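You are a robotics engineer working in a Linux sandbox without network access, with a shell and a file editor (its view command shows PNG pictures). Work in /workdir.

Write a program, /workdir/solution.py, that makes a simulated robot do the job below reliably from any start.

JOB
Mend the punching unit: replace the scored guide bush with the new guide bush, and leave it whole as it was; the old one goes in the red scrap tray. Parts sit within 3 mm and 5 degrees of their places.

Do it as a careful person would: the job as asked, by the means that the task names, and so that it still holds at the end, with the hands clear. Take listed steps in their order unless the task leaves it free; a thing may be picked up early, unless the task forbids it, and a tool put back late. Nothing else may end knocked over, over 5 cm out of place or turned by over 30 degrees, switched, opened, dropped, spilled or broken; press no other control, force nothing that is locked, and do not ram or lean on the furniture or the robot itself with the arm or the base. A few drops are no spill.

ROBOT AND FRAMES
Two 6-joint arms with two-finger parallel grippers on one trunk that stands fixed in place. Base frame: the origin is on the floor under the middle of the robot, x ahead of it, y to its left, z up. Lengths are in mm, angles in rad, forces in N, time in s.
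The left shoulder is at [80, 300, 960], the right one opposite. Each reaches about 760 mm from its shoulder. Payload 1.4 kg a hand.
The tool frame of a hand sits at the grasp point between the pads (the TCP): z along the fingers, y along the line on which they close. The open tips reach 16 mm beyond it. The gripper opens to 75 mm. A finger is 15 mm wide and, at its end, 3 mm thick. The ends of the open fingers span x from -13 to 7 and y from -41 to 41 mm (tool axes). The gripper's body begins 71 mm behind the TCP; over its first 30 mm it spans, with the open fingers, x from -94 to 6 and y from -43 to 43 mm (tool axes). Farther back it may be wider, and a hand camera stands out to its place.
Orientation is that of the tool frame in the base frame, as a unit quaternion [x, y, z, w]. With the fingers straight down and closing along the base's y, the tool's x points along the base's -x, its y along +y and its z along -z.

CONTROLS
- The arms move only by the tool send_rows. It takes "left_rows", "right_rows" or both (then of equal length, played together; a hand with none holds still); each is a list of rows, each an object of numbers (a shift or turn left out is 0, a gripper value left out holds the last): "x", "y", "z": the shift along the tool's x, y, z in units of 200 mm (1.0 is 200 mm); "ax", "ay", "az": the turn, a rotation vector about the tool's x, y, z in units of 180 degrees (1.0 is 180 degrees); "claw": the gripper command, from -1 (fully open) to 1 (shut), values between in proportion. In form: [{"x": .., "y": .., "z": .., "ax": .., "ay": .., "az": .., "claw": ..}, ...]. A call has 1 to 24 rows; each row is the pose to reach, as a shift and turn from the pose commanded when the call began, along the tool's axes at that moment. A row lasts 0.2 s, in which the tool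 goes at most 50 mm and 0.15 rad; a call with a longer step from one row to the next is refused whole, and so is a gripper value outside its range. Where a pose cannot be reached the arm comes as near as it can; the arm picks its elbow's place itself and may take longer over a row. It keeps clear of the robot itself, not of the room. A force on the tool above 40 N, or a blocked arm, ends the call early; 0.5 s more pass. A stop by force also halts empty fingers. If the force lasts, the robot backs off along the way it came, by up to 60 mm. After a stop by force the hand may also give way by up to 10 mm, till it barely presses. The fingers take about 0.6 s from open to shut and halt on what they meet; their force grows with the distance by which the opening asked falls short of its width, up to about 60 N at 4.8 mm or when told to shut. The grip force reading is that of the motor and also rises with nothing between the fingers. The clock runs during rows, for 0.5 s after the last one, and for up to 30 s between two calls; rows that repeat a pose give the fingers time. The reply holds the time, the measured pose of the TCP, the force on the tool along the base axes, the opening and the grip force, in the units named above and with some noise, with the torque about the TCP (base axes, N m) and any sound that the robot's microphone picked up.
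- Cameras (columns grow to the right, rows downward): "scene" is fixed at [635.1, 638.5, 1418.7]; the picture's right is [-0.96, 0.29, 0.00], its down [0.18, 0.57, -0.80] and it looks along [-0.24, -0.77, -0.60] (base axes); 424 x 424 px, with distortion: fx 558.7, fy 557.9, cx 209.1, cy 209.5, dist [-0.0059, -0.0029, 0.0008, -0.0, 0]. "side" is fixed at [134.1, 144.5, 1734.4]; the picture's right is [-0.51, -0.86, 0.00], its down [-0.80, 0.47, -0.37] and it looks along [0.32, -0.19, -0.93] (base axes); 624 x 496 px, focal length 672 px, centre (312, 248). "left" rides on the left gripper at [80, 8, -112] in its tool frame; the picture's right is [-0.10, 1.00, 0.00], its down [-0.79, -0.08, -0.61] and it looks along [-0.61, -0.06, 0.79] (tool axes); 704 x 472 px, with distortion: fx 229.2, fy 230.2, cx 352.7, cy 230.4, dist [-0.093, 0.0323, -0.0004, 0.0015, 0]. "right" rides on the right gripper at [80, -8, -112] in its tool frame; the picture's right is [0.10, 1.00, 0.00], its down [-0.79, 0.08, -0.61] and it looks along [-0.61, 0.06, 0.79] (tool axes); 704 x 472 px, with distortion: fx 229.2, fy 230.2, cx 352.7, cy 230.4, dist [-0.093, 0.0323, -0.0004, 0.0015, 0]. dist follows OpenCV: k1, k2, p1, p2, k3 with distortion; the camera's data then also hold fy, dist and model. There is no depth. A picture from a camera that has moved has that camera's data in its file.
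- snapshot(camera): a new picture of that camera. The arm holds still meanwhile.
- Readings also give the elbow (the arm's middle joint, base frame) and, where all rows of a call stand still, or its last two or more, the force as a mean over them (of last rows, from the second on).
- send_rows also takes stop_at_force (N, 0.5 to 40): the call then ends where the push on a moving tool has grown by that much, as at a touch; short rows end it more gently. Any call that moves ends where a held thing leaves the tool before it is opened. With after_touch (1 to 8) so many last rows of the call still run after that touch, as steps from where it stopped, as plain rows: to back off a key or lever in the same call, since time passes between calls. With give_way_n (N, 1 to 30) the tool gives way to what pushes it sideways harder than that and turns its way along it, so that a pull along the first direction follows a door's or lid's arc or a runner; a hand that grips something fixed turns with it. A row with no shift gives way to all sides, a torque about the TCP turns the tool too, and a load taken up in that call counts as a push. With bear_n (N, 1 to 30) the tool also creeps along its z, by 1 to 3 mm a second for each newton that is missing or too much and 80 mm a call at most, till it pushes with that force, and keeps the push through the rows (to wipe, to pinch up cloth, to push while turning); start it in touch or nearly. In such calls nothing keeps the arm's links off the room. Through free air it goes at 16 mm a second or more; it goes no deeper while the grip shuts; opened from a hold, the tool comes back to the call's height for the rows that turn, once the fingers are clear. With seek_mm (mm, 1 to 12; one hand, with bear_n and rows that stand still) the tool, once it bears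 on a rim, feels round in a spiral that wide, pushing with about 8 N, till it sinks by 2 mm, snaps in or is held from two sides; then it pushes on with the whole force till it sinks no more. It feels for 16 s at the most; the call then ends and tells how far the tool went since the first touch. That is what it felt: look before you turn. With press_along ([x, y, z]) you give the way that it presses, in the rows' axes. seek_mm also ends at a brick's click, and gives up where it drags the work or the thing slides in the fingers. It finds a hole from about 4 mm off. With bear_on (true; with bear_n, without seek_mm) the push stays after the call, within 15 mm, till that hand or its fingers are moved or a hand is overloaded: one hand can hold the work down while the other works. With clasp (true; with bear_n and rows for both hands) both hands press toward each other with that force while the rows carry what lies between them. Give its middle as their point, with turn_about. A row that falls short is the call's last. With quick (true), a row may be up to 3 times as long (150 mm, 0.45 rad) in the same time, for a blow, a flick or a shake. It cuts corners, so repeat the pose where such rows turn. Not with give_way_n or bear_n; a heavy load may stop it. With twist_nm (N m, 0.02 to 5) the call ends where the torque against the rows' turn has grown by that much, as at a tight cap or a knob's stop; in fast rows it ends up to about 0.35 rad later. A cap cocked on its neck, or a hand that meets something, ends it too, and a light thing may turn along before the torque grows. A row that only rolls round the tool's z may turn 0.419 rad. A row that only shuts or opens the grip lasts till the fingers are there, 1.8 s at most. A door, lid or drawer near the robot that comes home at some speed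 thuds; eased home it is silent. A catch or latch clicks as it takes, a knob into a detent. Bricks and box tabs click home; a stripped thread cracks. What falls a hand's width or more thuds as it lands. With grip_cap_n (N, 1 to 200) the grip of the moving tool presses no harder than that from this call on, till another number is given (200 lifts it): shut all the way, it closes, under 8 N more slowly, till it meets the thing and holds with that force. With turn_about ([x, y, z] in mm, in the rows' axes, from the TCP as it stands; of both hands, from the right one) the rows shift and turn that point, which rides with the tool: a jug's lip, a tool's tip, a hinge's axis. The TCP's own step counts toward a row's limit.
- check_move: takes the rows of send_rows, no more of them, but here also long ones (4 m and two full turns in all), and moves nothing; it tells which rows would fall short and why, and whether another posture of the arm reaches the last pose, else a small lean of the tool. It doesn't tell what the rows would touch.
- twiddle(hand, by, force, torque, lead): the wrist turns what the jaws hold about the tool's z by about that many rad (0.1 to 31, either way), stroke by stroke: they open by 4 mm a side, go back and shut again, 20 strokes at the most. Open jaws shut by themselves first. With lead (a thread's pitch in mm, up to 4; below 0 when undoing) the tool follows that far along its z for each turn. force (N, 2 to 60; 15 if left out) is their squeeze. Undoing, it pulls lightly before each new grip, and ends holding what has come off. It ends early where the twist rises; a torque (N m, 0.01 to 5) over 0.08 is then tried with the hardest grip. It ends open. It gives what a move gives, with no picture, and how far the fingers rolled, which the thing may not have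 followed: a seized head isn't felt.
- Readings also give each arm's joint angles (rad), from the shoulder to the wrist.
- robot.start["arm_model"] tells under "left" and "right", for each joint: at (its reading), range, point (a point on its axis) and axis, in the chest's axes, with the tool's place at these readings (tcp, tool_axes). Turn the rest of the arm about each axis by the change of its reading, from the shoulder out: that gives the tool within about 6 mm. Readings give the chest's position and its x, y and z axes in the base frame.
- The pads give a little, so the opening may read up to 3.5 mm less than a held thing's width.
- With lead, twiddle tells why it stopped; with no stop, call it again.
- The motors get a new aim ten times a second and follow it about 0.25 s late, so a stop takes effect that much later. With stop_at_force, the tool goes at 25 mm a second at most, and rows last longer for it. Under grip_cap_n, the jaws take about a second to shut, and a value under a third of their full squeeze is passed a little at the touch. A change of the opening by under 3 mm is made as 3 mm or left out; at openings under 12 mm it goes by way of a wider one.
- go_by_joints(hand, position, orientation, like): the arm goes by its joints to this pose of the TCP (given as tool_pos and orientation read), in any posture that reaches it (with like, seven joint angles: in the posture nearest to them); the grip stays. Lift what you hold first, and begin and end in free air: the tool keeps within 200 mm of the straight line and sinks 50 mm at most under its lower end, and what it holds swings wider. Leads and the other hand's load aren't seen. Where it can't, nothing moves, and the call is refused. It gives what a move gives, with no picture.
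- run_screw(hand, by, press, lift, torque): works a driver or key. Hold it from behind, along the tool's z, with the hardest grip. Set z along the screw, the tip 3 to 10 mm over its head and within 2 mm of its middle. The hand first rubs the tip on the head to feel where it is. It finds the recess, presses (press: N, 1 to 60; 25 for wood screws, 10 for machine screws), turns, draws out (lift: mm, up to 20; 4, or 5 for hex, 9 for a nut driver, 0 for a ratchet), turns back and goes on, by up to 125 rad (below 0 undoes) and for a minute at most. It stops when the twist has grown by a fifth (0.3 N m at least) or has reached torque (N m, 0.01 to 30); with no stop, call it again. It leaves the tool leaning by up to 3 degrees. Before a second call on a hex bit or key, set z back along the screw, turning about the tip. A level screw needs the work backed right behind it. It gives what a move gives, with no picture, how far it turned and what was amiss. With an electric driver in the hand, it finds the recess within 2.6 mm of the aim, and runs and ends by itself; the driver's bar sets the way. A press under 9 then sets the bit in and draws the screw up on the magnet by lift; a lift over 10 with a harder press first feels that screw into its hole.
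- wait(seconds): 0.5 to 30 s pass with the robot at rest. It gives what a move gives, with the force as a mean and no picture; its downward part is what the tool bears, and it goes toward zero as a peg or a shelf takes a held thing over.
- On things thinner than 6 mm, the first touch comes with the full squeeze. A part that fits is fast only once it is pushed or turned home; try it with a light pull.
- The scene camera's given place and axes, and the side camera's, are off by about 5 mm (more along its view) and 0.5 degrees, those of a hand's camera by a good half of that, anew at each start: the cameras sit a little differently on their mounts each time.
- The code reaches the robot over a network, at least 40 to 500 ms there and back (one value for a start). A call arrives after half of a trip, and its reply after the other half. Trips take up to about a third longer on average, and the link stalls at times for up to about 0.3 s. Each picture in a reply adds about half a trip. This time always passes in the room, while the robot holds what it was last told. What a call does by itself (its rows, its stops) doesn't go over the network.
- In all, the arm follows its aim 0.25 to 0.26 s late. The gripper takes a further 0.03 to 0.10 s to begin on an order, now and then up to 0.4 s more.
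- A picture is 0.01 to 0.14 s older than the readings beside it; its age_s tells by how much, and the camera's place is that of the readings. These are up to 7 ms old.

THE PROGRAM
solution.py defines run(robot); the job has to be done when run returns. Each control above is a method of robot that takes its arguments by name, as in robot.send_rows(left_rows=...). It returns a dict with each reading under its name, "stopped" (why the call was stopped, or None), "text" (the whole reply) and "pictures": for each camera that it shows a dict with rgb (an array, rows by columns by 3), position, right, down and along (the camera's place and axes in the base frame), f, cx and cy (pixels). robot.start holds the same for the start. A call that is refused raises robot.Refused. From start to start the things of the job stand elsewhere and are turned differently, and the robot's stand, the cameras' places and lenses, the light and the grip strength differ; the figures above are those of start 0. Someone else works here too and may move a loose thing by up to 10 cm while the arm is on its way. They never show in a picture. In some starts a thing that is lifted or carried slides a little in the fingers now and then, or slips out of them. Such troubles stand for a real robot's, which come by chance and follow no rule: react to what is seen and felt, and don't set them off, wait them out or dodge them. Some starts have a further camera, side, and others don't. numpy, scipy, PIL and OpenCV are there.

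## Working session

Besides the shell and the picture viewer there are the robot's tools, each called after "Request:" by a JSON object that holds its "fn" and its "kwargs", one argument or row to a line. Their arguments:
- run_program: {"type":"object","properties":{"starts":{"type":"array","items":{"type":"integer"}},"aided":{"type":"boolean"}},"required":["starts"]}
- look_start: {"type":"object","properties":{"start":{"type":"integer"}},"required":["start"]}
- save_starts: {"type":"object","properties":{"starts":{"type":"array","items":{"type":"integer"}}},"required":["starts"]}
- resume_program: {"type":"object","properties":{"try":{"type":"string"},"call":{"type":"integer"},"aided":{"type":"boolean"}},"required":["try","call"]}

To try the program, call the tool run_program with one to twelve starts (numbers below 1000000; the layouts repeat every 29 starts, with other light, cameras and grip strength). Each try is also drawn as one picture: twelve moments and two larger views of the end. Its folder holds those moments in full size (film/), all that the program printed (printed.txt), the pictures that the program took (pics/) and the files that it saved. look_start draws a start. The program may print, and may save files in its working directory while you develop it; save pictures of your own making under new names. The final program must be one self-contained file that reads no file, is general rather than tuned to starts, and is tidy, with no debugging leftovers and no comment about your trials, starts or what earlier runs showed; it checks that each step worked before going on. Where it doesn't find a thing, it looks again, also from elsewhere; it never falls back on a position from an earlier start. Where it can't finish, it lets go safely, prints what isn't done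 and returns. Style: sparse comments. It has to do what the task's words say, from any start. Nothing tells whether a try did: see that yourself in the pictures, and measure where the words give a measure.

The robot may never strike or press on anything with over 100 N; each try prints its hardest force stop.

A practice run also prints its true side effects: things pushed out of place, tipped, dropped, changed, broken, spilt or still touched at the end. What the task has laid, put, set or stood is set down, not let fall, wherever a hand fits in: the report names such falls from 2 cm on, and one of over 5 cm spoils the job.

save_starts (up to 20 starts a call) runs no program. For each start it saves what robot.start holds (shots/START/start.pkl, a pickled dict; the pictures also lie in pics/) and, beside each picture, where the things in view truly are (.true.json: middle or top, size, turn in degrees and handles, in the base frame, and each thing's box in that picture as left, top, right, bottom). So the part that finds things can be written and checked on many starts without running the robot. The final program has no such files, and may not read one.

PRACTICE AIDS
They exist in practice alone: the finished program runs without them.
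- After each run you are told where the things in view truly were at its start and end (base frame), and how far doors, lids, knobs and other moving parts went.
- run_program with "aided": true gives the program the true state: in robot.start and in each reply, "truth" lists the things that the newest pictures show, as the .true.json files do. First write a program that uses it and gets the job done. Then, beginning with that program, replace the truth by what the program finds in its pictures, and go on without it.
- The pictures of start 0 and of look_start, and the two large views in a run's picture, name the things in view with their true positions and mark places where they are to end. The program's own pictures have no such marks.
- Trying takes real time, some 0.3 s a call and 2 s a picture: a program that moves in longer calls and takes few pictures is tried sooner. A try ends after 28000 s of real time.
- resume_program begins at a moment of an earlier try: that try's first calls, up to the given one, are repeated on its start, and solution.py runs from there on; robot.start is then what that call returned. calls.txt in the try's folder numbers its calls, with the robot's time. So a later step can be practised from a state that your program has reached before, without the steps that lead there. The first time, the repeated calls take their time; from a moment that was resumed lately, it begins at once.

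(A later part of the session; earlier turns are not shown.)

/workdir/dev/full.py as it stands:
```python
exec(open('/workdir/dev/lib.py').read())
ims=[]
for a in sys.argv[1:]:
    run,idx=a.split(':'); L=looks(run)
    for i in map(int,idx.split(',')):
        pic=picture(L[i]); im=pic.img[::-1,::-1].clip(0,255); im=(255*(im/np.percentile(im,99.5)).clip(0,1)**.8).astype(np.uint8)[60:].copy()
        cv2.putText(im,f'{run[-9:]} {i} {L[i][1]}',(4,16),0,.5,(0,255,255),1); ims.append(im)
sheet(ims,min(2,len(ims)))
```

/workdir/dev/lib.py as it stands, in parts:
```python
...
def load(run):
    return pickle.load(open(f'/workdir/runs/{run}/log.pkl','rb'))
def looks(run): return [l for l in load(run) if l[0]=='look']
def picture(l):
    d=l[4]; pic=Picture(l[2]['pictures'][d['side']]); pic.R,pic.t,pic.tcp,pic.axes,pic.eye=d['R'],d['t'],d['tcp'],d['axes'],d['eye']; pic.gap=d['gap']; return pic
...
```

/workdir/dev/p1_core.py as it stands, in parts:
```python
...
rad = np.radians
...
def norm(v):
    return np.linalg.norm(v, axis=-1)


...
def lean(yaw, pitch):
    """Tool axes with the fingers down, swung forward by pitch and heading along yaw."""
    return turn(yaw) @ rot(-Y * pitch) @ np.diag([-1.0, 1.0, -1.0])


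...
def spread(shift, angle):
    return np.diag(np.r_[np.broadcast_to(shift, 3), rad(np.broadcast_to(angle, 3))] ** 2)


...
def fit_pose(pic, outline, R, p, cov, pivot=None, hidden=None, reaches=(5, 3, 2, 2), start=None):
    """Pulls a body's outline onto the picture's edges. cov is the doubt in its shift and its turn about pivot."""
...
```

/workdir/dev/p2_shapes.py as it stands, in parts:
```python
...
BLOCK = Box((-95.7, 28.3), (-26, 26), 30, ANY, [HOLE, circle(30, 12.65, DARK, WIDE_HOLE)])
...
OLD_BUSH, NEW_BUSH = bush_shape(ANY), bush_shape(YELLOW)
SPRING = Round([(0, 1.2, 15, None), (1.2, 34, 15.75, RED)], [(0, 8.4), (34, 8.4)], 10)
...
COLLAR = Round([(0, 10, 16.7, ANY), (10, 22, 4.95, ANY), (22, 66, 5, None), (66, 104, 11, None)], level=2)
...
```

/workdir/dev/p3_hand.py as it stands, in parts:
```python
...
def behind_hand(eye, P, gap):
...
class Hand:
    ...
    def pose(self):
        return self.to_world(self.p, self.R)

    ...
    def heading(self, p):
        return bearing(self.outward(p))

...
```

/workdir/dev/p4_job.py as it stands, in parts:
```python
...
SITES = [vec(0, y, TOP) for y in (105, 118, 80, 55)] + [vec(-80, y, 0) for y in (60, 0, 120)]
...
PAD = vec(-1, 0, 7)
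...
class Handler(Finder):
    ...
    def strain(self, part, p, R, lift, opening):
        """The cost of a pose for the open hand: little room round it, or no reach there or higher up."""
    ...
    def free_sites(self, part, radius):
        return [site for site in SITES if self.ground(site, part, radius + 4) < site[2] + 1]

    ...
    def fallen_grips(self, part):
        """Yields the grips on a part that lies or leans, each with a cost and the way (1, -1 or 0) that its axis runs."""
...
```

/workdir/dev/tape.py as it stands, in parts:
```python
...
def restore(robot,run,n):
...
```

Request:
{"fn": "run_program", "kwargs": {
  "starts": [30,31,34,35,36,37,41,42],
  "aided": true
}}

```text
start 30: the program ran to its end; ended at 1048 s after 368 calls; force stops 0; side effects: pu worn on the floor; pu worn was dropped, not set down; picture: runs/036_start30/film.png
truly, at the start (base frame, mm): guide bush middle [489.0, -293.0, 767.0], turned -157.0 degrees; stripper spring middle [483.0, -122.0, 849.0], turned -90.0 degrees; spring collar middle [483.0, -122.0, 871.0], turned -90.0 degrees; headed punch middle [483.0, -122.0, 838.0], turned -90.0 degrees; scored guide bush middle [483.0, -122.0, 811.0], turned -90.0 degrees; red scrap tray top [473.0, 100.0, 744.0], turned -90.0 degrees; blue plug gauge middle [425.0, 297.0, 773.0], turned -90.0 degrees; green plug gauge middle [449.0, 253.0, 773.0], turned -90.0 degrees; white plug gauge middle [473.0, 297.0, 773.0], turned -90.0 degrees; red plug gauge middle [497.0, 253.0, 773.0], turned -90.0 degrees; gauge block middle [473.0, 275.0, 751.0], turned -90.0 degrees; tool block middle [463.0, -215.0, 755.0], turned -90.0 degrees; yellow plug gauge middle [521.0, 297.0, 773.0], turned -90.0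 degrees; punching unit frame middle [483.0, -66.0, 781.0], turned -90.0 degrees; stamped bracket middle [417.0, 470.0, 751.0], turned -90.0 degrees; scrap tray middle [473.0, 100.0, 754.0], turned -90.0 degrees
truly, at the end (base frame, mm): guide bush middle [483.0, -122.0, 811.0], turned 72.0 degrees; stripper spring middle [483.0, -123.0, 849.0], turned -87.0 degrees; spring collar middle [493.0, -215.0, 775.0], turned -101.0 degrees; headed punch middle [540.0, -179.0, 748.0], turned 14.0 degrees; scored guide bush middle [443.0, -37.0, 16.0], turned -75.0 degrees; red scrap tray top [473.0, 100.0, 744.0], turned -90.0 degrees; leaflet middle [681.0, -69.0, 873.0], turned -86.0 degrees; punching unit frame middle [483.0, -66.0, 781.0], turned -90.0 degrees; tool block middle [460.0, -214.0, 755.0], turned -91.0 degrees; blue plug gauge middle [425.0, 297.0, 773.0], turned -90.0 degrees; green plug gauge middle [449.0, 253.0, 773.0], turned -90.0 degrees; white plug gauge middle [473.0, 297.0, 773.0], turned -90.0 degrees; scrap tray middle [473.0, 100.0, 754.0], turned -90.0 degrees; red plug gauge middle [497.0, 253.0, 773.0], turned -90.0 degrees; gauge block middle [473.0, 275.0, 751.0], turned -90.0 degrees; yellow plug gauge middle [521.0, 297.0, 773.0], turned -90.0 degrees
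Trouble: the scored bush was not found again
Trouble: the collar has come off the punch
Not done: put the scored bush in the scrap tray; put back the punch and its collar

start 31: the program ran to its end; ended at 1028 s after 445 calls; force stops 2, the hardest at 40 N; side effects: none; picture: runs/036_start31/film.png
truly, at the start (base frame, mm): guide bush middle [429.0, -355.0, 767.0], turned -9.0 degrees; stripper spring middle [483.0, -172.0, 849.0], turned -90.0 degrees; spring collar middle [483.0, -172.0, 871.0], turned -90.0 degrees; headed punch middle [483.0, -172.0, 838.0], turned -90.0 degrees; scored guide bush middle [483.0, -172.0, 811.0], turned -90.0 degrees; red scrap tray top [473.0, 50.0, 744.0], turned -90.0 degrees; blue plug gauge middle [425.0, 247.0, 773.0], turned -90.0 degrees; green plug gauge middle [449.0, 203.0, 773.0], turned -90.0 degrees; white plug gauge middle [473.0, 247.0, 773.0], turned -90.0 degrees; red plug gauge middle [497.0, 203.0, 773.0], turned -90.0 degrees; stamped bracket middle [417.0, 420.0, 751.0], turned -90.0 degrees; gauge block middle [473.0, 225.0, 751.0], turned -90.0 degrees; tool block middle [463.0, -265.0, 755.0], turned -90.0 degrees; yellow plug gauge middle [521.0, 247.0, 773.0], turned -90.0 degrees; punching unit frame middle [483.0, -116.0, 781.0], turned -90.0 degrees; scrap tray middle [473.0, 50.0, 754.0], turned -90.0 degrees
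truly, at the end (base frame, mm): guide bush middle [396.0, -120.0, 755.0], turned 36.0 degrees; stripper spring middle [481.0, -54.0, 839.0], turned -148.0 degrees; spring collar middle [496.0, -267.0, 775.0], turned -102.0 degrees; headed punch middle [494.0, -268.0, 798.0], turned -101.0 degrees; scored guide bush middle [482.0, 48.0, 760.0], turned -79.0 degrees; red scrap tray top [473.0, 50.0, 744.0], turned -90.0 degrees; punching unit frame middle [483.0, -117.0, 781.0], turned -90.0 degrees; tool block middle [463.0, -265.0, 755.0], turned -90.0 degrees; leaflet middle [657.0, -200.0, 873.0], turned -90.0 degrees; blue plug gauge middle [425.0, 247.0, 773.0], turned -90.0 degrees; green plug gauge middle [449.0, 203.0, 773.0], turned -90.0 degrees; white plug gauge middle [473.0, 247.0, 773.0], turned -90.0 degrees; scrap tray middle [473.0, 50.0, 754.0], turned -90.0 degrees; stamped bracket middle [417.0, 420.0, 751.0], turned -90.0 degrees; red plug gauge middle [497.0, 203.0, 773.0], turned -90.0 degrees; gauge block middle [473.0, 225.0, 751.0], turned -90.0 degrees
Trouble: the new bush could not be put in its place
Not done: fit the new bush; put back the spring; put back the punch and its collar

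start 34: the program ran to its end; ended at 676 s after 357 calls; force stops 0; side effects: none; picture: runs/036_start34/film.png
truly, at the start (base frame, mm): guide bush middle [421.0, -134.0, 767.0], turned 1.0 degrees; stripper spring middle [483.0, -122.0, 849.0], turned -90.0 degrees; spring collar middle [483.0, -122.0, 871.0], turned -90.0 degrees; headed punch middle [483.0, -122.0, 838.0], turned -90.0 degrees; scored guide bush middle [483.0, -122.0, 811.0], turned -90.0 degrees; red scrap tray top [473.0, 100.0, 744.0], turned -90.0 degrees; blue plug gauge middle [425.0, 297.0, 773.0], turned -90.0 degrees; green plug gauge middle [449.0, 253.0, 773.0], turned -90.0 degrees; white plug gauge middle [473.0, 297.0, 773.0], turned -90.0 degrees; red plug gauge middle [497.0, 253.0, 773.0], turned -90.0 degrees; gauge block middle [473.0, 275.0, 751.0], turned -90.0 degrees; tool block middle [463.0, -215.0, 755.0], turned -90.0 degrees; yellow plug gauge middle [521.0, 297.0, 773.0], turned -90.0 degrees; punching unit frame middle [483.0, -66.0, 781.0], turned -90.0 degrees; stamped bracket middle [417.0, 470.0, 751.0], turned -90.0 degrees; scrap tray middle [473.0, 100.0, 754.0], turned -90.0 degrees
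truly, at the end (base frame, mm): guide bush middle [370.0, -150.0, 756.0], turned -35.0 degrees; stripper spring middle [405.0, -71.0, 755.0], turned -145.0 degrees; spring collar middle [495.0, -215.0, 775.0], turned -100.0 degrees; headed punch middle [494.0, -215.0, 798.0], turned -102.0 degrees; scored guide bush middle [483.0, -122.0, 811.0], turned -90.0 degrees; red scrap tray top [473.0, 100.0, 744.0], turned -90.0 degrees; punching unit frame middle [483.0, -66.0, 781.0], turned -90.0 degrees; tool block middle [463.0, -215.0, 755.0], turned -90.0 degrees; leaflet middle [658.0, -99.0, 873.0], turned -89.0 degrees; blue plug gauge middle [425.0, 297.0, 773.0], turned -90.0 degrees; green plug gauge middle [449.0, 253.0, 773.0], turned -90.0 degrees; white plug gauge middle [473.0, 297.0, 773.0], turned -90.0 degrees; scrap tray middle [473.0, 100.0, 754.0], turned -90.0 degrees; red plug gauge middle [497.0, 253.0, 773.0], turned -90.0 degrees; gauge block middle [473.0, 275.0, 751.0], turned -90.0 degrees; yellow plug gauge middle [521.0, 297.0, 773.0], turned -90.0 degrees
Trouble: the spring could not be put in its place
Not done: take off the spring; put the scored bush in the scrap tray; fit the new bush; put back the spring; put back the punch and its collar

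start 35: the program ran to its end; ended at 864 s after 522 calls; force stops 0; side effects: none; picture: runs/036_start35/film.png
truly, at the start (base frame, mm): guide bush middle [502.0, -300.0, 767.0], turned -93.0 degrees; stripper spring middle [483.0, -122.0, 849.0], turned -90.0 degrees; spring collar middle [483.0, -122.0, 871.0], turned -90.0 degrees; headed punch middle [483.0, -122.0, 838.0], turned -90.0 degrees; scored guide bush middle [483.0, -122.0, 811.0], turned -90.0 degrees; red scrap tray top [473.0, 100.0, 744.0], turned -90.0 degrees; blue plug gauge middle [425.0, 297.0, 773.0], turned -90.0 degrees; green plug gauge middle [449.0, 253.0, 773.0], turned -90.0 degrees; white plug gauge middle [473.0, 297.0, 773.0], turned -90.0 degrees; red plug gauge middle [497.0, 253.0, 773.0], turned -90.0 degrees; gauge block middle [473.0, 275.0, 751.0], turned -90.0 degrees; tool block middle [463.0, -215.0, 755.0], turned -90.0 degrees; yellow plug gauge middle [521.0, 297.0, 773.0], turned -90.0 degrees; punching unit frame middle [483.0, -66.0, 781.0], turned -90.0 degrees; stamped bracket middle [417.0, 470.0, 751.0], turned -90.0 degrees; scrap tray middle [473.0, 100.0, 754.0], turned -90.0 degrees
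truly, at the end (base frame, mm): guide bush middle [483.0, -122.0, 811.0], turned -53.0 degrees; stripper spring middle [483.0, -122.0, 849.0], turned -175.0 degrees; spring collar middle [482.0, -122.0, 871.0], turned -88.0 degrees; headed punch middle [483.0, -122.0, 838.0], turned -86.0 degrees; scored guide bush middle [485.0, 113.0, 759.0], turned 123.0 degrees; red scrap tray top [473.0, 100.0, 744.0], turned -90.0 degrees; tool block middle [463.0, -215.0, 755.0], turned -90.0 degrees; punching unit frame middle [483.0, -67.0, 781.0], turned -90.0 degrees; blue plug gauge middle [425.0, 297.0, 773.0], turned -90.0 degrees; green plug gauge middle [449.0, 253.0, 773.0], turned -90.0 degrees; white plug gauge middle [473.0, 297.0, 773.0], turned -90.0 degrees; red plug gauge middle [497.0, 253.0, 773.0], turned -90.0 degrees; gauge block middle [473.0, 275.0, 751.0], turned -90.0 degrees; yellow plug gauge middle [521.0, 297.0, 773.0], turned -90.0 degrees; leaflet middle [654.0, -194.0, 873.0], turned -92.0 degrees; stamped bracket middle [417.0, 470.0, 751.0], turned -90.0 degrees

start 36: the program ran to its end; ended at 814 s after 301 calls; force stops 0; side effects: none; picture: runs/036_start36/film.png
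truly, at the start (base frame, mm): guide bush middle [403.0, -129.0, 767.0], turned 112.0 degrees; stripper spring middle [483.0, -122.0, 849.0], turned -90.0 degrees; spring collar middle [483.0, -122.0, 871.0], turned -90.0 degrees; headed punch middle [483.0, -122.0, 838.0], turned -90.0 degrees; scored guide bush middle [483.0, -122.0, 811.0], turned -90.0 degrees; red scrap tray top [473.0, 100.0, 744.0], turned -90.0 degrees; blue plug gauge middle [425.0, 297.0, 773.0], turned -90.0 degrees; green plug gauge middle [449.0, 253.0, 773.0], turned -90.0 degrees; white plug gauge middle [473.0, 297.0, 773.0], turned -90.0 degrees; red plug gauge middle [497.0, 253.0, 773.0], turned -90.0 degrees; gauge block middle [473.0, 275.0, 751.0], turned -90.0 degrees; tool block middle [463.0, -215.0, 755.0], turned -90.0 degrees; yellow plug gauge middle [521.0, 297.0, 773.0], turned -90.0 degrees; punching unit frame middle [483.0, -66.0, 781.0], turned -90.0 degrees; stamped bracket middle [417.0, 470.0, 751.0], turned -90.0 degrees; scrap tray middle [473.0, 100.0, 754.0], turned -90.0 degrees
truly, at the end (base frame, mm): guide bush middle [558.0, -117.0, 767.0], turned 74.0 degrees; stripper spring middle [481.0, -21.0, 839.0], turned -73.0 degrees; spring collar middle [495.0, -215.0, 775.0], turned -100.0 degrees; headed punch middle [494.0, -216.0, 798.0], turned -102.0 degrees; scored guide bush middle [443.0, 79.0, 771.0], turned -25.0 degrees; red scrap tray top [473.0, 100.0, 744.0], turned -90.0 degrees; leaflet middle [682.0, -139.0, 873.0], turned -90.0 degrees; punching unit frame middle [483.0, -66.0, 781.0], turned -90.0 degrees; tool block middle [463.0, -215.0, 755.0], turned -90.0 degrees; blue plug gauge middle [425.0, 297.0, 773.0], turned -90.0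 degrees; green plug gauge middle [449.0, 253.0, 773.0], turned -90.0 degrees; white plug gauge middle [473.0, 297.0, 773.0], turned -90.0 degrees; red plug gauge middle [497.0, 253.0, 773.0], turned -90.0 degrees; gauge block middle [473.0, 275.0, 751.0], turned -90.0 degrees; scrap tray middle [473.0, 100.0, 754.0], turned -90.0 degrees; yellow plug gauge middle [521.0, 297.0, 773.0], turned -90.0 degrees
Trouble: the new bush could not be put in its place
Not done: fit the new bush; put back the spring; put back the punch and its collar

start 37: the program ran to its end; ended at 678 s after 415 calls; force stops 0; side effects: none; picture: runs/036_start37/film.png
truly, at the start (base frame, mm): guide bush middle [414.0, -153.0, 767.0], turned -161.0 degrees; stripper spring middle [483.0, -122.0, 849.0], turned -90.0 degrees; spring collar middle [483.0, -122.0, 871.0], turned -90.0 degrees; headed punch middle [483.0, -122.0, 838.0], turned -90.0 degrees; scored guide bush middle [483.0, -122.0, 811.0], turned -90.0 degrees; red scrap tray top [473.0, 100.0, 744.0], turned -90.0 degrees; tool block middle [463.0, -215.0, 755.0], turned -90.0 degrees; punching unit frame middle [483.0, -66.0, 781.0], turned -90.0 degrees; scrap tray middle [473.0, 100.0, 754.0], turned -90.0 degrees; green plug gauge middle [449.0, 253.0, 773.0], turned -90.0 degrees; blue plug gauge middle [425.0, 297.0, 773.0], turned -90.0 degrees; red plug gauge middle [497.0, 253.0, 773.0], turned -90.0 degrees; white plug gauge middle [473.0, 297.0, 773.0], turned -90.0 degrees; gauge block middle [473.0, 275.0, 751.0], turned -90.0 degrees; yellow plug gauge middle [521.0, 297.0, 773.0], turned -90.0 degrees; leaflet middle [680.0, -83.0, 873.0], turned -94.0 degrees
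truly, at the end (base frame, mm): guide bush middle [483.0, -122.0, 811.0], turned -152.0 degrees; stripper spring middle [482.0, -123.0, 849.0], turned -146.0 degrees; spring collar middle [482.0, -122.0, 871.0], turned -88.0 degrees; headed punch middle [482.0, -122.0, 838.0], turned -90.0 degrees; scored guide bush middle [481.0, 98.0, 760.0], turned -76.0 degrees; red scrap tray top [473.0, 100.0, 744.0], turned -90.0 degrees; tool block middle [462.0, -215.0, 755.0], turned -90.0 degrees; punching unit frame middle [483.0, -67.0, 781.0], turned -90.0 degrees; blue plug gauge middle [425.0, 297.0, 773.0], turned -90.0 degrees; green plug gauge middle [449.0, 253.0, 773.0], turned -90.0 degrees; white plug gauge middle [473.0, 297.0, 773.0], turned -90.0 degrees; red plug gauge middle [497.0, 253.0, 773.0], turned -90.0 degrees; gauge block middle [473.0, 275.0, 751.0], turned -90.0 degrees; yellow plug gauge middle [521.0, 297.0, 773.0], turned -90.0 degrees; stamped bracket middle [417.0, 470.0, 751.0], turned -90.0 degrees; leaflet middle [680.0, -83.0, 873.0], turned -94.0 degrees

start 41: the program ran to its end; ended at 123 s after 42 calls; force stops 0; side effects: none; picture: runs/036_start41/film.png
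truly, at the start (base frame, mm): guide bush middle [442.0, -291.0, 767.0], turned -108.0 degrees; stripper spring middle [483.0, -122.0, 849.0], turned -90.0 degrees; spring collar middle [483.0, -122.0, 871.0], turned -90.0 degrees; headed punch middle [483.0, -122.0, 838.0], turned -90.0 degrees; scored guide bush middle [483.0, -122.0, 811.0], turned -90.0 degrees; red scrap tray top [473.0, 100.0, 744.0], turned -90.0 degrees; blue plug gauge middle [425.0, 297.0, 773.0], turned -90.0 degrees; green plug gauge middle [449.0, 253.0, 773.0], turned -90.0 degrees; white plug gauge middle [473.0, 297.0, 773.0], turned -90.0 degrees; tool block middle [463.0, -215.0, 755.0], turned -90.0 degrees; red plug gauge middle [497.0, 253.0, 773.0], turned -90.0 degrees; gauge block middle [473.0, 275.0, 751.0], turned -90.0 degrees; yellow plug gauge middle [521.0, 297.0, 773.0], turned -90.0 degrees; punching unit frame middle [483.0, -66.0, 781.0], turned -90.0 degrees; stamped bracket middle [417.0, 470.0, 751.0], turned -90.0 degrees; scrap tray middle [473.0, 100.0, 754.0], turned -90.0 degrees
truly, at the end (base frame, mm): guide bush middle [442.0, -291.0, 767.0], turned -108.0 degrees; stripper spring middle [483.0, -122.0, 849.0], turned -90.0 degrees; spring collar middle [484.0, -122.0, 871.0], turned -88.0 degrees; headed punch middle [483.0, -122.0, 838.0], turned -91.0 degrees; scored guide bush middle [483.0, -122.0, 811.0], turned -90.0 degrees; red scrap tray top [473.0, 100.0, 744.0], turned -90.0 degrees; blue plug gauge middle [425.0, 297.0, 773.0], turned -90.0 degrees; punching unit frame middle [483.0, -67.0, 781.0], turned -90.0 degrees; green plug gauge middle [449.0, 253.0, 773.0], turned -90.0 degrees; leaflet middle [681.0, -161.0, 873.0], turned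 -87.0 degrees; tool block middle [463.0, -215.0, 755.0], turned -90.0 degrees; white plug gauge middle [473.0, 297.0, 773.0], turned -90.0 degrees; red plug gauge middle [497.0, 253.0, 773.0], turned -90.0 degrees; gauge block middle [473.0, 275.0, 751.0], turned -90.0 degrees; yellow plug gauge middle [521.0, 297.0, 773.0], turned -90.0 degrees; stamped bracket middle [417.0, 470.0, 751.0], turned -90.0 degrees
Trouble: the collar has come off the punch
Not done: take out the punch and its collar; take off the spring; put the scored bush in the scrap tray; fit the new bush; put back the spring; put back the punch and its collar

start 42: the program ran to its end; ended at 708 s after 447 calls; force stops 0; side effects: none; picture: runs/036_start42/film.png
truly, at the start (base frame, mm): guide bush middle [460.0, -297.0, 767.0], turned 131.0 degrees; stripper spring middle [483.0, -122.0, 849.0], turned -90.0 degrees; spring collar middle [483.0, -122.0, 871.0], turned -90.0 degrees; headed punch middle [483.0, -122.0, 838.0], turned -90.0 degrees; scored guide bush middle [483.0, -122.0, 811.0], turned -90.0 degrees; red scrap tray top [473.0, 100.0, 744.0], turned -90.0 degrees; tool block middle [463.0, -215.0, 755.0], turned -90.0 degrees; punching unit frame middle [483.0, -66.0, 781.0], turned -90.0 degrees; scrap tray middle [473.0, 100.0, 754.0], turned -90.0 degrees; green plug gauge middle [449.0, 253.0, 773.0], turned -90.0 degrees; blue plug gauge middle [425.0, 297.0, 773.0], turned -90.0 degrees; leaflet middle [660.0, -195.0, 873.0], turned -85.0 degrees; red plug gauge middle [497.0, 253.0, 773.0], turned -90.0 degrees; white plug gauge middle [473.0, 297.0, 773.0], turned -90.0 degrees; gauge block middle [473.0, 275.0, 751.0], turned -90.0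 degrees; yellow plug gauge middle [521.0, 297.0, 773.0], turned -90.0 degrees
truly, at the end (base frame, mm): guide bush middle [483.0, -122.0, 811.0], turned 123.0 degrees; stripper spring middle [481.0, -122.0, 850.0], turned -82.0 degrees; spring collar middle [482.0, -123.0, 872.0], turned -90.0 degrees; headed punch middle [482.0, -123.0, 839.0], turned -91.0 degrees; scored guide bush middle [440.0, 80.0, 771.0], turned -59.0 degrees; red scrap tray top [473.0, 100.0, 744.0], turned -90.0 degrees; tool block middle [463.0, -215.0, 755.0], turned -90.0 degrees; punching unit frame middle [483.0, -67.0, 781.0], turned -90.0 degrees; blue plug gauge middle [425.0, 297.0, 773.0], turned -90.0 degrees; green plug gauge middle [449.0, 253.0, 773.0], turned -90.0 degrees; white plug gauge middle [473.0, 297.0, 773.0], turned -90.0 degrees; red plug gauge middle [497.0, 253.0, 773.0], turned -90.0 degrees; gauge block middle [473.0, 275.0, 751.0], turned -90.0 degrees; yellow plug gauge middle [521.0, 297.0, 773.0], turned -90.0 degrees; leaflet middle [660.0, -195.0, 873.0], turned -85.0 degrees; stamped bracket middle [417.0, 470.0, 751.0], turned -90.0 degrees
```

```bash
cd /workdir; python3 dev/sum.py runs/036_start{41,30,36} | grep -v unplaced | cut -c1-130; python3 dev/show.py 036_start41 5 14 | cut -c1-200
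```

```text
== 036_start41 Trouble: the collar has come off the punch | Not done: take out the punch and its collar; take off the spring; put 
  STOP stopped in row 4 (right hand): the held thing left the tool; the comma
 8 c30 drop punch (1 1 105)
  11 any 0 1.06 0.85 other 84 0.78 0.51
== 036_start30 Trouble: the scored bush was not found again | Trouble: the collar has come off the punch | Not done: put the score
 21 c74 drop spring (1 106 106)
  24 any 1 1.08 0.82 other 89 0.58 0.32
  found spring (-2 85 99) t0 err (1 3 0) T 0
 34 c124 drop scored bush (-81 101 87)
  37 any 80 0.72 0.37 other 115 0.66 0.4
  40 any 81 0.8 0.36 other 133 0.66 0.5
  43 any 80 0.61 0.25 other 124 0.45 0.32
  47 any 81 0.67 0.37 other 104 0.6 0.42
  50 any 81 0.64 0.35 other 81 0.59 0.33
 55 c178 drop new bush (-45 -154 55)
  58 any 81 1.05 0.72 other 62 0.49 0.22
  found new bush (-73 -164 16) t81 err (3 2 0) T 81
  turn 73 at 43 sw/pitch -15 39 -> (-80 0 0) -105 -42
  68 any 1 1.06 0.84 other 155 0.75 0.33
  found new bush (-78 -1 28) t0 err (0 1 0) T 0
  STOP stopped in row 7 (right hand): the held thing left the tool; the comma
 91 c328 drop punch (12 -91 -2)
  94 any 84 0.67 0.47 other 83 0.68 0.45
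  97 any 84 0.8 0.52 other 85 0.7 0.51
  101 any 1 0.68 0.44 other 83 0.61 0.47
  105 any 85 0.82 0.52 other 84 0.79 0.52
  108 any 85 0.8 0.47 other 84 0.66 0.31
== 036_start36 Trouble: the new bush could not be put in its place | Not done: fit the new bush; put back the spring; put back the
 33 c132 drop scored bush (-29 36 102)
  36 any 0 0.87 0.87 other 81 0.72 0.32
  found scored bush (-15 11 110) t0 err (1 -1 0) T 0
 49 c188 drop new bush (4 2 106)
  52 any 138 0.95 0.58 other 156 0.82 0.53
  found new bush (73 4 27) t138 err (-2 -1 -0) T 147
  turn 249 at 10 sw/pitch -13 33 -> (-80 60 0) 90 -25
 53 c199 the new bush is not where it was
  56 any 150 0.96 0.75 other 81 0.65 0.38
  found new bush (73 5 28) t150 err (-2 1 1) T 147
  turn 267 at 10 sw/pitch -18 33 -> (-80 0 0) 90 -37
 58 c209 the new bush is not where it was
  61 any 150 0.95 0.79 other 81 0.64 0.36
  found new bush (73 6 27) t150 err (-2 1 0) T 147
  turn 282 at 10 sw/pitch -16 33 -> (-80 0 0) 90 -36
 63 c221 the new bush is not where it was
  66 any 149 0.95 0.68 other 82 0.64 0.35
  found new bush (71 5 28) t149 err (-4 0 1) T 147
  turn 263 at 10 sw/pitch -20 33 -> (-80 0 0) 90 -36
 68 c233 the new bush is not where it was
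  71 any 151 0.95 0.74 other 82 0.67 0.36
  found new bush (73 6 28) t151 err (-2 1 1) T 147
  turn 299 at 10 sw/pitch -18 33 -> (-80 0 0) 105 -37
 73 c245 the new bush is not where it was
  76 any 150 0.95 0.76 other 80 0.66 0.37
  found new bush (73 6 27) t150 err (-2 2 0) T 147
  turn 275 at 10 sw/pitch -17 33 -> (-80 0 0) 90 -36
 78 c257 the new bush is not where it was
  81 any 150 0.95 0.73 other 80 0.64 0.38
  found new bush (73 5 28) t150 err (-2 1 1) T 147
  turn 293 at 10 sw/pitch -18 33 -> (-80 0 0) 90 -37
 83 c269 the new bush is not where it was
  86 any 149 0.95 0.74 other 82 0.69 0.29
  found new bush (74 6 28) t149 err (-1 1 1) T 147
  turn 291 at 10 sw/pitch -18 45 -> (-80 0 0) 90 -23
 87 c279 the new bush is not where it was
  92 any 151 0.95 0.69 other 82 0.71 0.3
  found new bush (73 6 27) t151 err (-2 1 -0) T 147
  turn 310 at 10 sw/pitch -24 39 -> (-80 0 0) 75 -31
 93 c292 the new bush is not where it was
  96 any 150 0.95 0.69 other 81 0.64 0.31
  found new bush (72 5 29) t150 err (-3 0 2) T 147
5 c17 close_in 0.93/298 tcp(-4.3 -1.7 139.3) g56.0 
   miss punch 0 (1.7 -0.2 5.6)
6 c19 close_in 0.96/315 tcp(-3.6 -1.0 162.0) g56.0 
7 c25 close_in 0.95/307 tcp(-3.1 -1.4 144.8) g56.0 
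   miss punch 1 (0.6 0.0 0.1)
8 c27 grasp 0.95/312 tcp(-3.3 -1.4 143.5) g32.5 
   STOP 30 stopped in row 4 (right hand): the held thing left the tool; the commanded pose is now the measured one []
   drop punch (1.4 0.7 105.2)
   astray the punch slipped out of the fingers
9 c33 views 0.94/311 tcp(-33.8 -15.0 242.1) g0.0 along 0.07 62.5
10 c36 views 1.00/278 tcp(-33.3 22.0 254.5) g0.0 along 0.04 50.5
11 c40 views 0.81/124 tcp(-9.4 -39.6 261.7) g0.0 any 0 1.06 0.85 (1.0 -0.7 96.9) 0|any 0 1.07 0.84 (0.8 -1.4 97.8) 0|any 84 0.69 0.32 (100.9 -157.3 10.1) 0|any 84 0.69 0.31 (100.7 -157.6 10.2) 0|any 1
```

```bash
cd /workdir; python3 dev/show.py 036_start30 90 93 s | cut -c1-190; python3 dev/show.py 036_start41 8 9 s | cut -c1-190; ls runs/036_start30/film | head -20; grep -n "held thing" runs/036_start30/calls.txt | head -3
```

```text
90 c324 close_in 0.99/285 tcp(8.8 -92.9 49.6) g55.9 seek 0.73 0.83 84 (11.8 -92.2 30.0)
   miss punch 0 (0.2 0.2 -0.2)
      c325 n3 t798 tcp(7.7 -92.9 48.0) lag(2.4 -1.3 5.2) F(-0.5 0.1 1.3) Mz0.02 g32.7  
91 c326 grasp 0.98/298 tcp(8.1 -93.0 48.1) g32.7 
      c327 n6 t800 tcp(8.0 -92.7 69.7) lag(-3.1 -3.0 -13.0) F(-2.1 -0.3 -3.1) Mz0.02 g32.7  
      c328 n7 t803 tcp(9.0 -92.6 95.9) lag(-1.4 -2.7 -12.4) F(0.2 0.3 -2.8) Mz-0.01 g20.8 stopped in row 7 (right hand): the held thing left the tool; the commanded pose is now the measured 
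   drop punch (12.3 -91.4 -2.2)
   astray the punch slipped out of the fingers
      c329 n6 t805 tcp(5.6 -92.6 134.8) lag(-5.0 -2.2 -14.1) F(0.5 0.0 -2.5) Mz0.01 g20.8  
      c330 n7 t807 tcp(-27.0 -99.7 191.5) lag(-2.1 -0.4 -10.6) F(-0.5 -0.4 -3.6) Mz-0.01 g20.8  
92 c331 views 0.94/307 tcp(-26.8 -99.6 189.5) g20.8 
      c332 n12 t811 tcp(-15.9 -64.7 189.0) lag(-1.0 -1.1 -0.7) F(-3.8 -1.1 -1.7) Mz0.04 g20.8  
8 c27 grasp 0.95/312 tcp(-3.3 -1.4 143.5) g32.5 
      c28 n6 t66 tcp(-3.8 -2.6 161.3) lag(-1.8 -1.2 -13.4) F(2.1 1.4 -3.1) Mz-0.02 g32.5  
      c29 n7 t68 tcp(-4.9 -2.0 185.9) lag(-2.8 -0.9 -16.1) F(-0.3 -0.5 -3.2) Mz-0.01 g32.5  
      c30 n7 t70 tcp(-2.2 -1.1 202.8) lag(-0.4 0.1 -15.8) F(-0.6 1.4 0.2) Mz-0.01 g0.0 stopped in row 4 (right hand): the held thing left the tool; the commanded pose is now the measured one
   drop punch (1.4 0.7 105.2)
   astray the punch slipped out of the fingers
      c31 n6 t72 tcp(-1.4 -0.7 248.2) lag(-0.1 0.4 3.7) F(-6.1 -3.1 -2.6) Mz-0.03 g0.0  
      c32 n3 t74 tcp(-34.2 -13.9 243.4) lag(0.3 1.3 -3.7) F(4.7 1.0 1.9) Mz-0.02 g0.0  
00_0s.png
01_45s.png
02_78s.png
03_100s.png
04_124s.png
05_170s.png
06_229s.png
07_367s.png
08_495s.png
09_649s.png
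10_850s.png
11_1048s.png
```

```bash
cd /workdir; python3 dev/sum.py runs/036_start{31,34} | grep -v unplaced | grep -v " any " | cut -c1-110; python3 dev/show.py 036_start36 53 54 | cut -c1-200
```

```text
== 036_start31 Trouble: the new bush could not be put in its place | Not done: fit the new bush; put back the 
 19 c65 drop spring (-1 62 120)
  found spring (-15 61 97) t90 err (-0 -2 -0) T 90
  turn 59 at 18 sw/pitch 88 -15 -> (0 118 82) 15 75
  found spring (-0 119 99) t0 err (1 2 0) T 0
 43 c150 drop scored bush (-2 -5 103)
  found scored bush (7 12 95) t74 err (-1 -2 0) T 71
  turn 58 at 43 sw/pitch 57 27 -> (-9 222 4) -30 21
  found scored bush (-1 218 20) t82 err (-0 -2 0) T 81
 63 c213 drop new bush (-73 -162 55)
  found new bush (-67 -180 28) t0 err (-1 -2 0) T 0
 68 c224 the new bush is not where it was
  found new bush (-65 -177 28) t0 err (1 1 0) T 0
 72 c233 the new bush is not where it was
  found new bush (-64 -176 28) t0 err (2 2 0) T 0
 78 c251 the new bush could not be gripped
  found new bush (-44 -204 16) t80 err (1 4 0) T 81
  turn 271 at 10 sw/pitch -53 33 -> (-80 0 0) -75 33
  found new bush (-81 2 16) t81 err (1 1 1) T 81
  turn 188 at 10 sw/pitch -79 9 -> (0 80 82) 30 82
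  STOP stopped in row 1 (right hand): the force on the tool passed its limit 
 98 c319 the new bush could not be gripped
  found new bush (-81 3 16) t81 err (0 0 1) T 81
  turn 212 at 10 sw/pitch -75 9 -> (0 55 82) -30 82
 108 c346 the fingers did not get round the new bush
  turn 238 at 10 sw/pitch -75 9 -> (0 55 82) -45 82
  STOP stopped in row 1 (right hand): the force on the tool passed its limit 
 115 c367 the new bush could not be gripped
  found new bush (-80 3 16) t81 err (1 2 1) T 81
  turn 241 at 43 sw/pitch 109 -9 -> (-80 60 0) 105 -10
  found new bush (-87 53 16) t81 err (0 1 1) T 81
  turn 206 at 43 sw/pitch 97 15 -> (-80 0 0) 105 -58
 136 c436 the new bush is not where it was
  found new bush (-87 53 16) t81 err (0 0 1) T 81
== 036_start34 Trouble: the spring could not be put in its place | Not done: take off the spring; put the scor
 19 c68 drop spring (-1 54 120)
  found spring (7 60 96) t92 err (2 2 -1) T 90
  turn 241 at 18 sw/pitch 55 27 -> (-80 60 0) -90 29
  found spring (-75 51 15) t89 err (1 1 0) T 90
  turn 222 at 18 sw/pitch 87 -9 -> (-80 120 0) 90 -8
  found spring (-78 116 15) t90 err (0 1 0) T 90
  turn 215 at 18 sw/pitch 89 -3 -> (-80 60 0) 90 -3
  found spring (-77 52 16) t92 err (1 -1 1) T 90
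  turn 214 at 18 sw/pitch 89 -3 -> (-80 120 0) 90 -5
  found spring (-77 117 15) t90 err (1 1 0) T 90
  turn 211 at 18 sw/pitch 89 -3 -> (-80 60 0) 90 -3
  found spring (-78 52 16) t91 err (1 0 1) T 90
  turn 213 at 18 sw/pitch 90 -3 -> (-80 120 0) 90 -4
  found spring (-79 118 15) t91 err (1 1 0) T 90
  turn 212 at 18 sw/pitch 88 -9 -> (-80 120 0) 90 -10
  found spring (-78 115 15) t91 err (0 1 0) T 90
  turn 213 at 18 sw/pitch 89 -3 -> (-80 120 0) 90 -4
  found spring (-82 115 15) t90 err (0 1 0) T 90
  turn 210 at 18 sw/pitch 90 -3 -> (-80 60 0) 90 -3
  found spring (-77 50 16) t91 err (1 -0 1) T 90
53 c199 grasp 0.83/65 tcp(79.6 7.0 107.6) g40.0 seek 0.2 0.44 19 (94.5 10.2 47.5)
   astray the new bush is not where it was
```

```bash
cd /workdir; python3 dev/show.py 036_start31 67 69 | cut -c1-120; python3 dev/show.py 036_start31 73 79 | cut -c1-120; python3 dev/show.py 036_start31 96 99 s | cut -c1-150;  python3 dev/full.py 036_start36:52,53 036_start31:68,78,97,98
```

```text
67 c222 grasp 0.00/0 tcp(-69.8 -174.6 109.0) g57.5 seek 0.82 0.54 99 (-65.0 -187.3 0.0)
68 c224 close_in 0.00/0 tcp(-68.1 -181.9 71.5) g57.5 seek 0.74 0.44 80 (-63.6 -189.0 0.0)|seek 0.16 0.15 26 (-79.1 -175.
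   astray the new bush is not where it was
73 c235 views 0.95/312 tcp(-103.4 -173.2 192.0) g57.5 
74 c237 views 0.87/90 tcp(-85.4 -140.9 191.3) g57.5 
75 c239 views 0.92/110 tcp(-87.7 -204.5 187.0) g57.5 any 1 1.06 0.86 (-63.6 -175.9 26.9) 0|any 1 1.06 0.86 (-63.7 -176.0
   found new bush (-64.1 -176.3 0.0) (0.0 0.0 1.0) 43.35
   plan new bush (37.2 -68.4 38.0)
76 c241 grasp 0.00/0 tcp(-65.2 -169.1 138.0) g57.5 seek 0.84 0.67 122 (-63.7 -172.2 -0.0)
77 c243 close_in 0.00/0 tcp(-65.5 -165.5 70.1) g57.5 seek 0.69 0.54 98 (-64.0 -168.7 -0.0)
78 c249 close_in 0.00/0 tcp(-65.6 -161.5 57.5) g57.5 seek 0.68 0.51 93 (-64.1 -167.7 -0.0)
   miss new bush 0 (-0.8 -0.9 -0.6)
   astray the new bush could not be gripped
96 c315 close_in 0.81/101 tcp(-94.0 16.8 24.6) g39.3 seek 0.95 0.78 146 (-98.1 23.3 11.6)
   miss new bush 2 (0.2 0.5 -4.8)
97 c316 close_in 0.79/99 tcp(-94.0 16.7 24.6) g39.3 seek 0.95 0.79 148 (-98.1 23.2 11.6)
   miss new bush 3 (0.1 0.5 -4.8)
98 c317 close_in 0.79/99 tcp(-94.0 16.7 24.6) g39.3 seek 0.95 0.78 146 (-98.1 23.2 11.6)
   miss new bush 4 (0.1 0.5 -4.8)
      c318 n3 t735 tcp(-98.5 16.2 23.5) lag(1.4 1.5 27.9) F(2.9 1.0 -0.7) Mz0.02 g33.2 stopped in row 1 (right hand): the force on the tool passed its
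      c319 n3 t737 tcp(-100.3 14.1 24.2) lag(-1.8 -2.1 0.7) F(-1.6 -0.7 2.3) Mz-0.09 g40.0  
   astray the new bush could not be gripped
      c320 n9 t739 tcp(-99.9 13.0 71.9) lag(-1.5 -2.2 -8.3) F(-2.4 0.0 -1.2) Mz-0.04 g40.1  
      c321 n16 t743 tcp(-109.4 -24.0 182.2) lag(-0.3 -1.4 -9.0) F(0.1 0.5 -0.5) Mz-0.01 g40.1  
```

View /tmp/v.png

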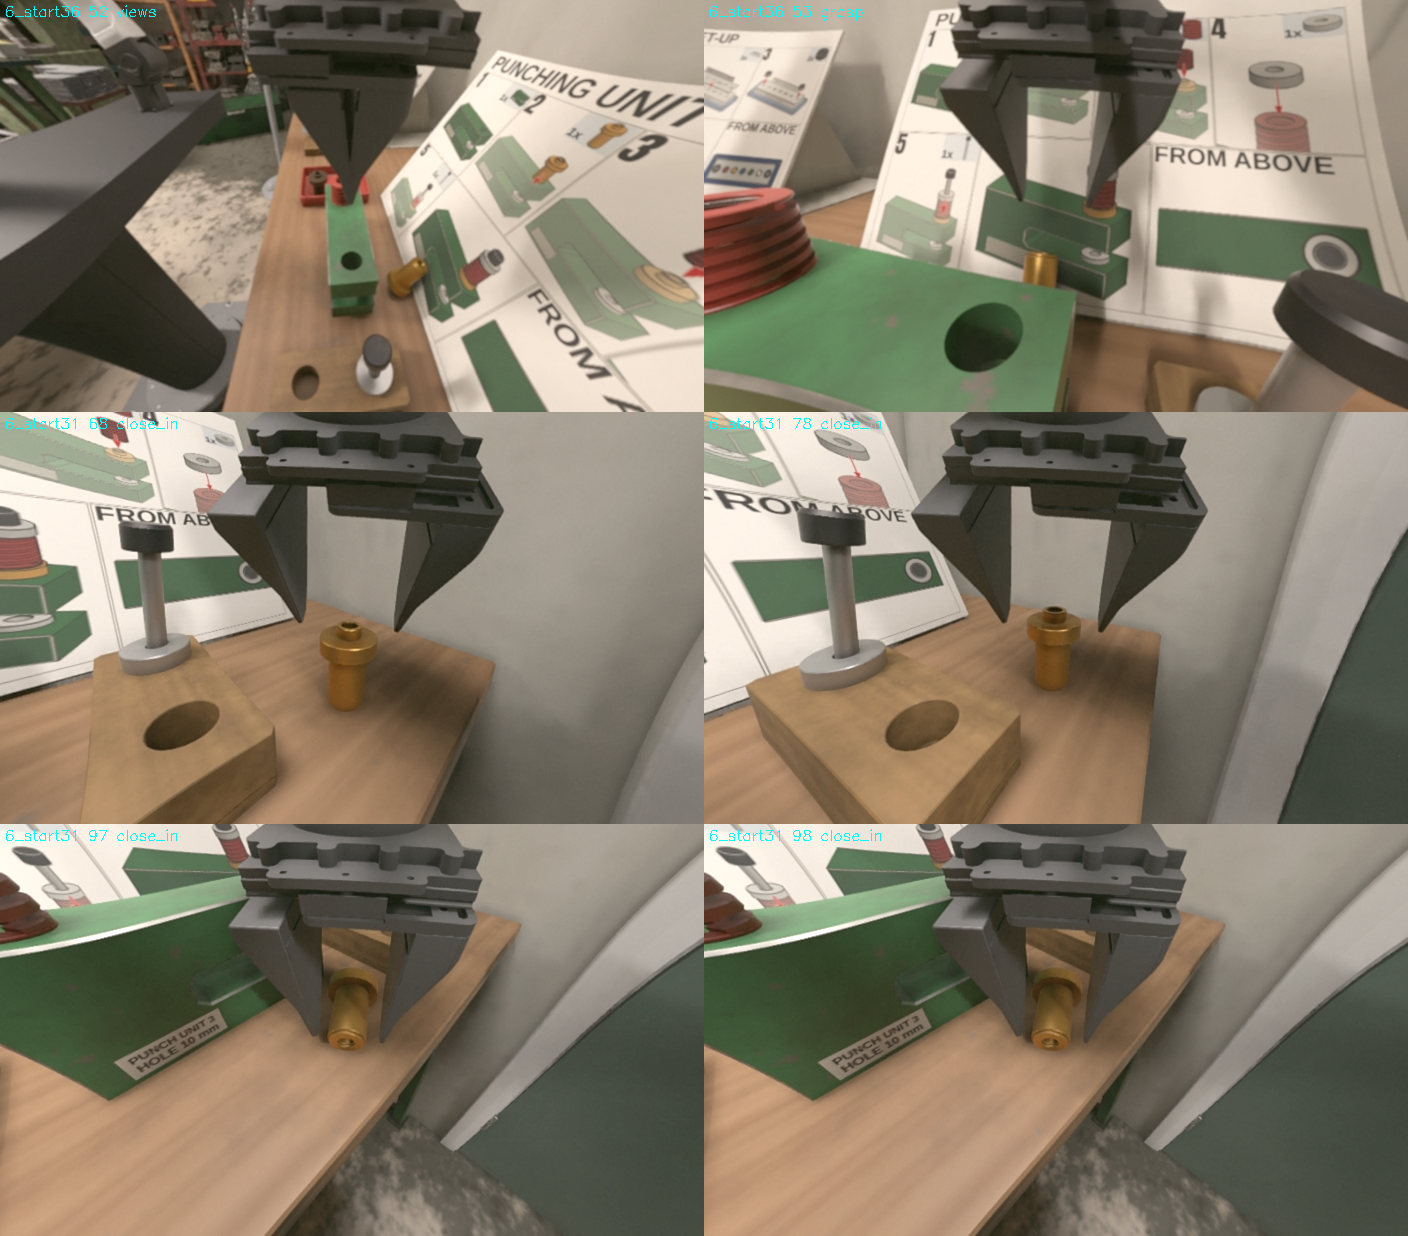

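```bash
cd /workdir; cat > dev/off.py <<'E'
import sys
src=''.join(open(f'/workdir/dev/{p}.py').read() for p in ('p1_core','p2_shapes','p3_hand','p4_job','tape'))
exec(src)
exec(open('/workdir/dev/lib.py').read().split('\n',2)[2])
class Fake:
    pass
def job_at(run,n):
    return restore(Fake(),run,n)
E
cat > /tmp/a.py <<'E'
exec(open('/workdir/dev/off.py').read())
L=load('036_start34'); c=0; cs=[]
for l in L:
    if l[0] in('send','look'): c+=1
    if l[0]=='turn': cs.append(c)
for n in cs[:2]:
    job=job_at('036_start34',n+1); part=job.spring; hand=job.hand
    print(part.p,part.R[:,2],job.free_sites(part,16))
    for grip,first,way in job.fallen_grips(part):
        s=job.strain(part,*grip.pose(),30,grip.opening)
        if s<1000 and way: print(way,round(np.degrees(grip.pitch)),round(first),round(s),end=' | ')
    print()
for site in SITES[:3]+SITES[4:6]:
  for end in (-50,-35,60,70,80,90):
    row=[]
    for sw in range(-105,106,30):
        R=lean(hand.heading(site)+rad(sw),rad(end)); row.append(round(job.strain(part,site+17.6*Z-R@PAD,R,30,47.5)))
    print(site,end,row)
E
python3 /tmp/a.py
```

```text
[ 4.5 43.5 96.9] [ 0.1  1.  -0. ] [array([  0., 105.,  82.]), array([  0., 118.,  82.]), array([ 0., 80., 82.]), array([ 0., 55., 82.]), array([-80.,  60.,   0.]), array([-80., 120.,   0.])]
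1 15 0 0 | 1 21 1 0 | 1 27 2 1 | 1 33 4 145 | 1 39 7 491 | 1 45 11 496 | 1 51 16 496 | 1 57 22 476 | 1 63 29 388 | 
[-84.7  64.7  15.1] [ 0.6 -0.8  0. ] [array([  0., 105.,  82.]), array([  0., 118.,  82.]), array([ 0., 80., 82.]), array([ 0., 55., 82.]), array([-80.,  60.,   0.]), array([-80., 120.,   0.])]
1 -45 43 945 | 1 -39 35 928 | 1 -21 15 813 | 1 -15 10 893 | 1 -9 7 869 | 1 -3 4 590 | 1 3 2 422 | 1 9 0 326 | 1 15 0 226 | 1 21 1 126 | 1 27 2 50 | 1 33 4 26 | 1 39 7 10 | 1 45 11 1 | 1 51 16 1 | -1 -45 43 0 | -1 -39 35 0 | -1 -33 27 0 | -1 -27 21 0 | -1 -21 15 0 | -1 -15 10 0 | -1 -9 7 4 | -1 -3 4 15 | -1 3 2 33 | -1 9 0 73 | -1 15 0 177 | -1 21 1 289 | -1 27 2 402 | -1 33 4 514 | -1 39 7 621 | -1 45 11 722 | 
[  0. 105.  82.] -50 [300, 1000, 1000, 1000, 1000, 1000, 1000, 11]
[  0. 105.  82.] -35 [1000, 1000, 1000, 1000, 1000, 1000, 1000, 0]
[  0. 105.  82.] 60 [1000, 23, 23, 23, 23, 268, 186, 1000]
[  0. 105.  82.] 70 [1000, 19, 19, 19, 279, 491, 390, 1000]
[  0. 105.  82.] 80 [1000, 34, 14, 14, 582, 741, 1000, 1000]
[  0. 105.  82.] 90 [1000, 1000, 39, 1000, 1000, 723, 1000, 1000]
[  0. 118.  82.] -50 [338, 1000, 1000, 1000, 1000, 1000, 1000, 11]
[  0. 118.  82.] -35 [1000, 1000, 1000, 1000, 1000, 1000, 1000, 0]
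[  0. 118.  82.] 60 [1000, 23, 23, 23, 23, 386, 1000, 1000]
[  0. 118.  82.] 70 [1000, 19, 19, 19, 391, 715, 1000, 1000]
[  0. 118.  82.] 80 [1000, 1000, 14, 14, 233, 697, 1000, 1000]
[  0. 118.  82.] 90 [1000, 1000, 39, 1000, 1000, 787, 1000, 1000]
[ 0. 80. 82.] -50 [435, 1000, 1000, 1000, 1000, 1000, 1000, 11]
[ 0. 80. 82.] -35 [1000, 1000, 1000, 1000, 1000, 1000, 1000, 0]
[ 0. 80. 82.] 60 [1000, 23, 23, 23, 23, 23, 280, 1000]
[ 0. 80. 82.] 70 [1000, 19, 19, 19, 200, 66, 199, 1000]
[ 0. 80. 82.] 80 [1000, 46, 14, 14, 368, 289, 1000, 1000]
[ 0. 80. 82.] 90 [1000, 1000, 39, 1000, 1000, 1000, 1000, 1000]
[-80.  60.   0.] -50 [670, 1000, 1000, 1000, 1000, 1000, 1000, 22]
[-80.  60.   0.] -35 [1000, 1000, 1000, 1000, 1000, 1000, 29, 0]
[-80.  60.   0.] 60 [1000, 321, 321, 321, 321, 351, 941, 1000]
[-80.  60.   0.] 70 [1000, 1347, 1347, 1347, 1347, 1347, 1347, 1000]
[-80.  60.   0.] 80 [1000, 1000, 2635, 1000, 1000, 2635, 1000, 1000]
[-80.  60.   0.] 90 [1000, 1000, 1000, 1000, 1000, 1000, 1000, 1000]
[-80.   0.   0.] -50 [969, 1000, 1000, 1000, 1000, 1000, 394, 49]
[-80.   0.   0.] -35 [364, 619, 1000, 1000, 1000, 1000, 389, 48]
[-80.   0.   0.] 60 [1000, 321, 321, 321, 605, 631, 414, 1000]
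[-80.   0.   0.] 70 [1000, 1347, 1347, 1000, 1000, 1347, 1000, 1000]
[-80.   0.   0.] 80 [1000, 1000, 2635, 1000, 1000, 2635, 1000, 1000]
[-80.   0.   0.] 90 [1000, 1000, 1000, 1000, 1000, 1000, 1000, 1000]
```

```bash
cd /workdir; cat > /tmp/a.py <<'E'
exec(open('/workdir/dev/lib.py').read())
def hid(pic): return lambda P: behind_hand(pic.eye,(P-pic.tcp)@pic.axes,pic.gap)
L=looks('036_start31')
for i in (67,68,76,77,78):
    l=L[i]; pic=picture(l); R,p=l[4]['things']['new bush']
    f=fit_pose(pic,NEW_BUSH.outline,R,p,spread(5,(0.01,0.01,3)),None,hid(pic))
    R2,p2=l[4]['things']['tool block']
    g=fit_pose(pic,BLOCK.outline,R2,p2,spread(8,2),pic.tcp,hid(pic),(14,10,6,3,2))
    print(i,round(f.share,2),f.p-p,'| block',round(g.share,2),g.count,g.x[:3],np.degrees(g.x[3:]))
# bias of the z-free fit in placed looks
import os
for name,shape in (('new bush',NEW_BUSH),('spring',SPRING),('punch',COLLAR)):
  out=[]
  for r in sorted(glob.glob('/workdir/runs/034*')):
    for l in looks(r.split('/')[-1]):
        d=l[4]; R,p=d['things'][name]
        if l[1]=='close_in' and d['share']>.8 and d['count']>60 and p is not None and norm(p[:2]-d['tcp'][:2])<12 and norm(p[:2])>20 and not d['held']:
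            pic=picture(l); f=fit_pose(pic,shape.outline,R,p,spread(5,(0.01,0.01,3)),None,hid(pic)); out.append(f.p[2]-p[2])
  print(name,len(out),np.mean(out).round(1),np.std(out).round(1),np.min(out).round(1),np.max(out).round(1))
E
python3 /tmp/a.py
```

```text
67 0.23 [ 5.7 -8.2 -9.4] | block 0.35 73 [ 5.1 -6.1  8.9] [-0.3  1.6  5.4]
68 0.76 [-4.7  4.9  5.3] | block 0.31 62 [ 1.7 -7.8  1.4] [1.6 1.3 1.6]
76 0.84 [ 1.3  1.7 -2.9] | block 0.64 54 [ 24.   -5.9 -24.9] [ 0.2 -1.7  0.5]
77 0.73 [ 1.5 -0.7 -3.1] | block 0.31 67 [ 2.4  6.2 -0.8] [-3.6  0.7 -2.1]
78 0.73 [ 1.1 -2.3 -1.9] | block 0.31 75 [ 7.   1.3 -6.1] [-4.4 -2.  -0.9]
new bush 14 -1.3 0.5 -2.2 -0.7
spring 16 -0.0 0.1 -0.2 0.1
punch 14 -0.8 0.1 -1.0 -0.4
```

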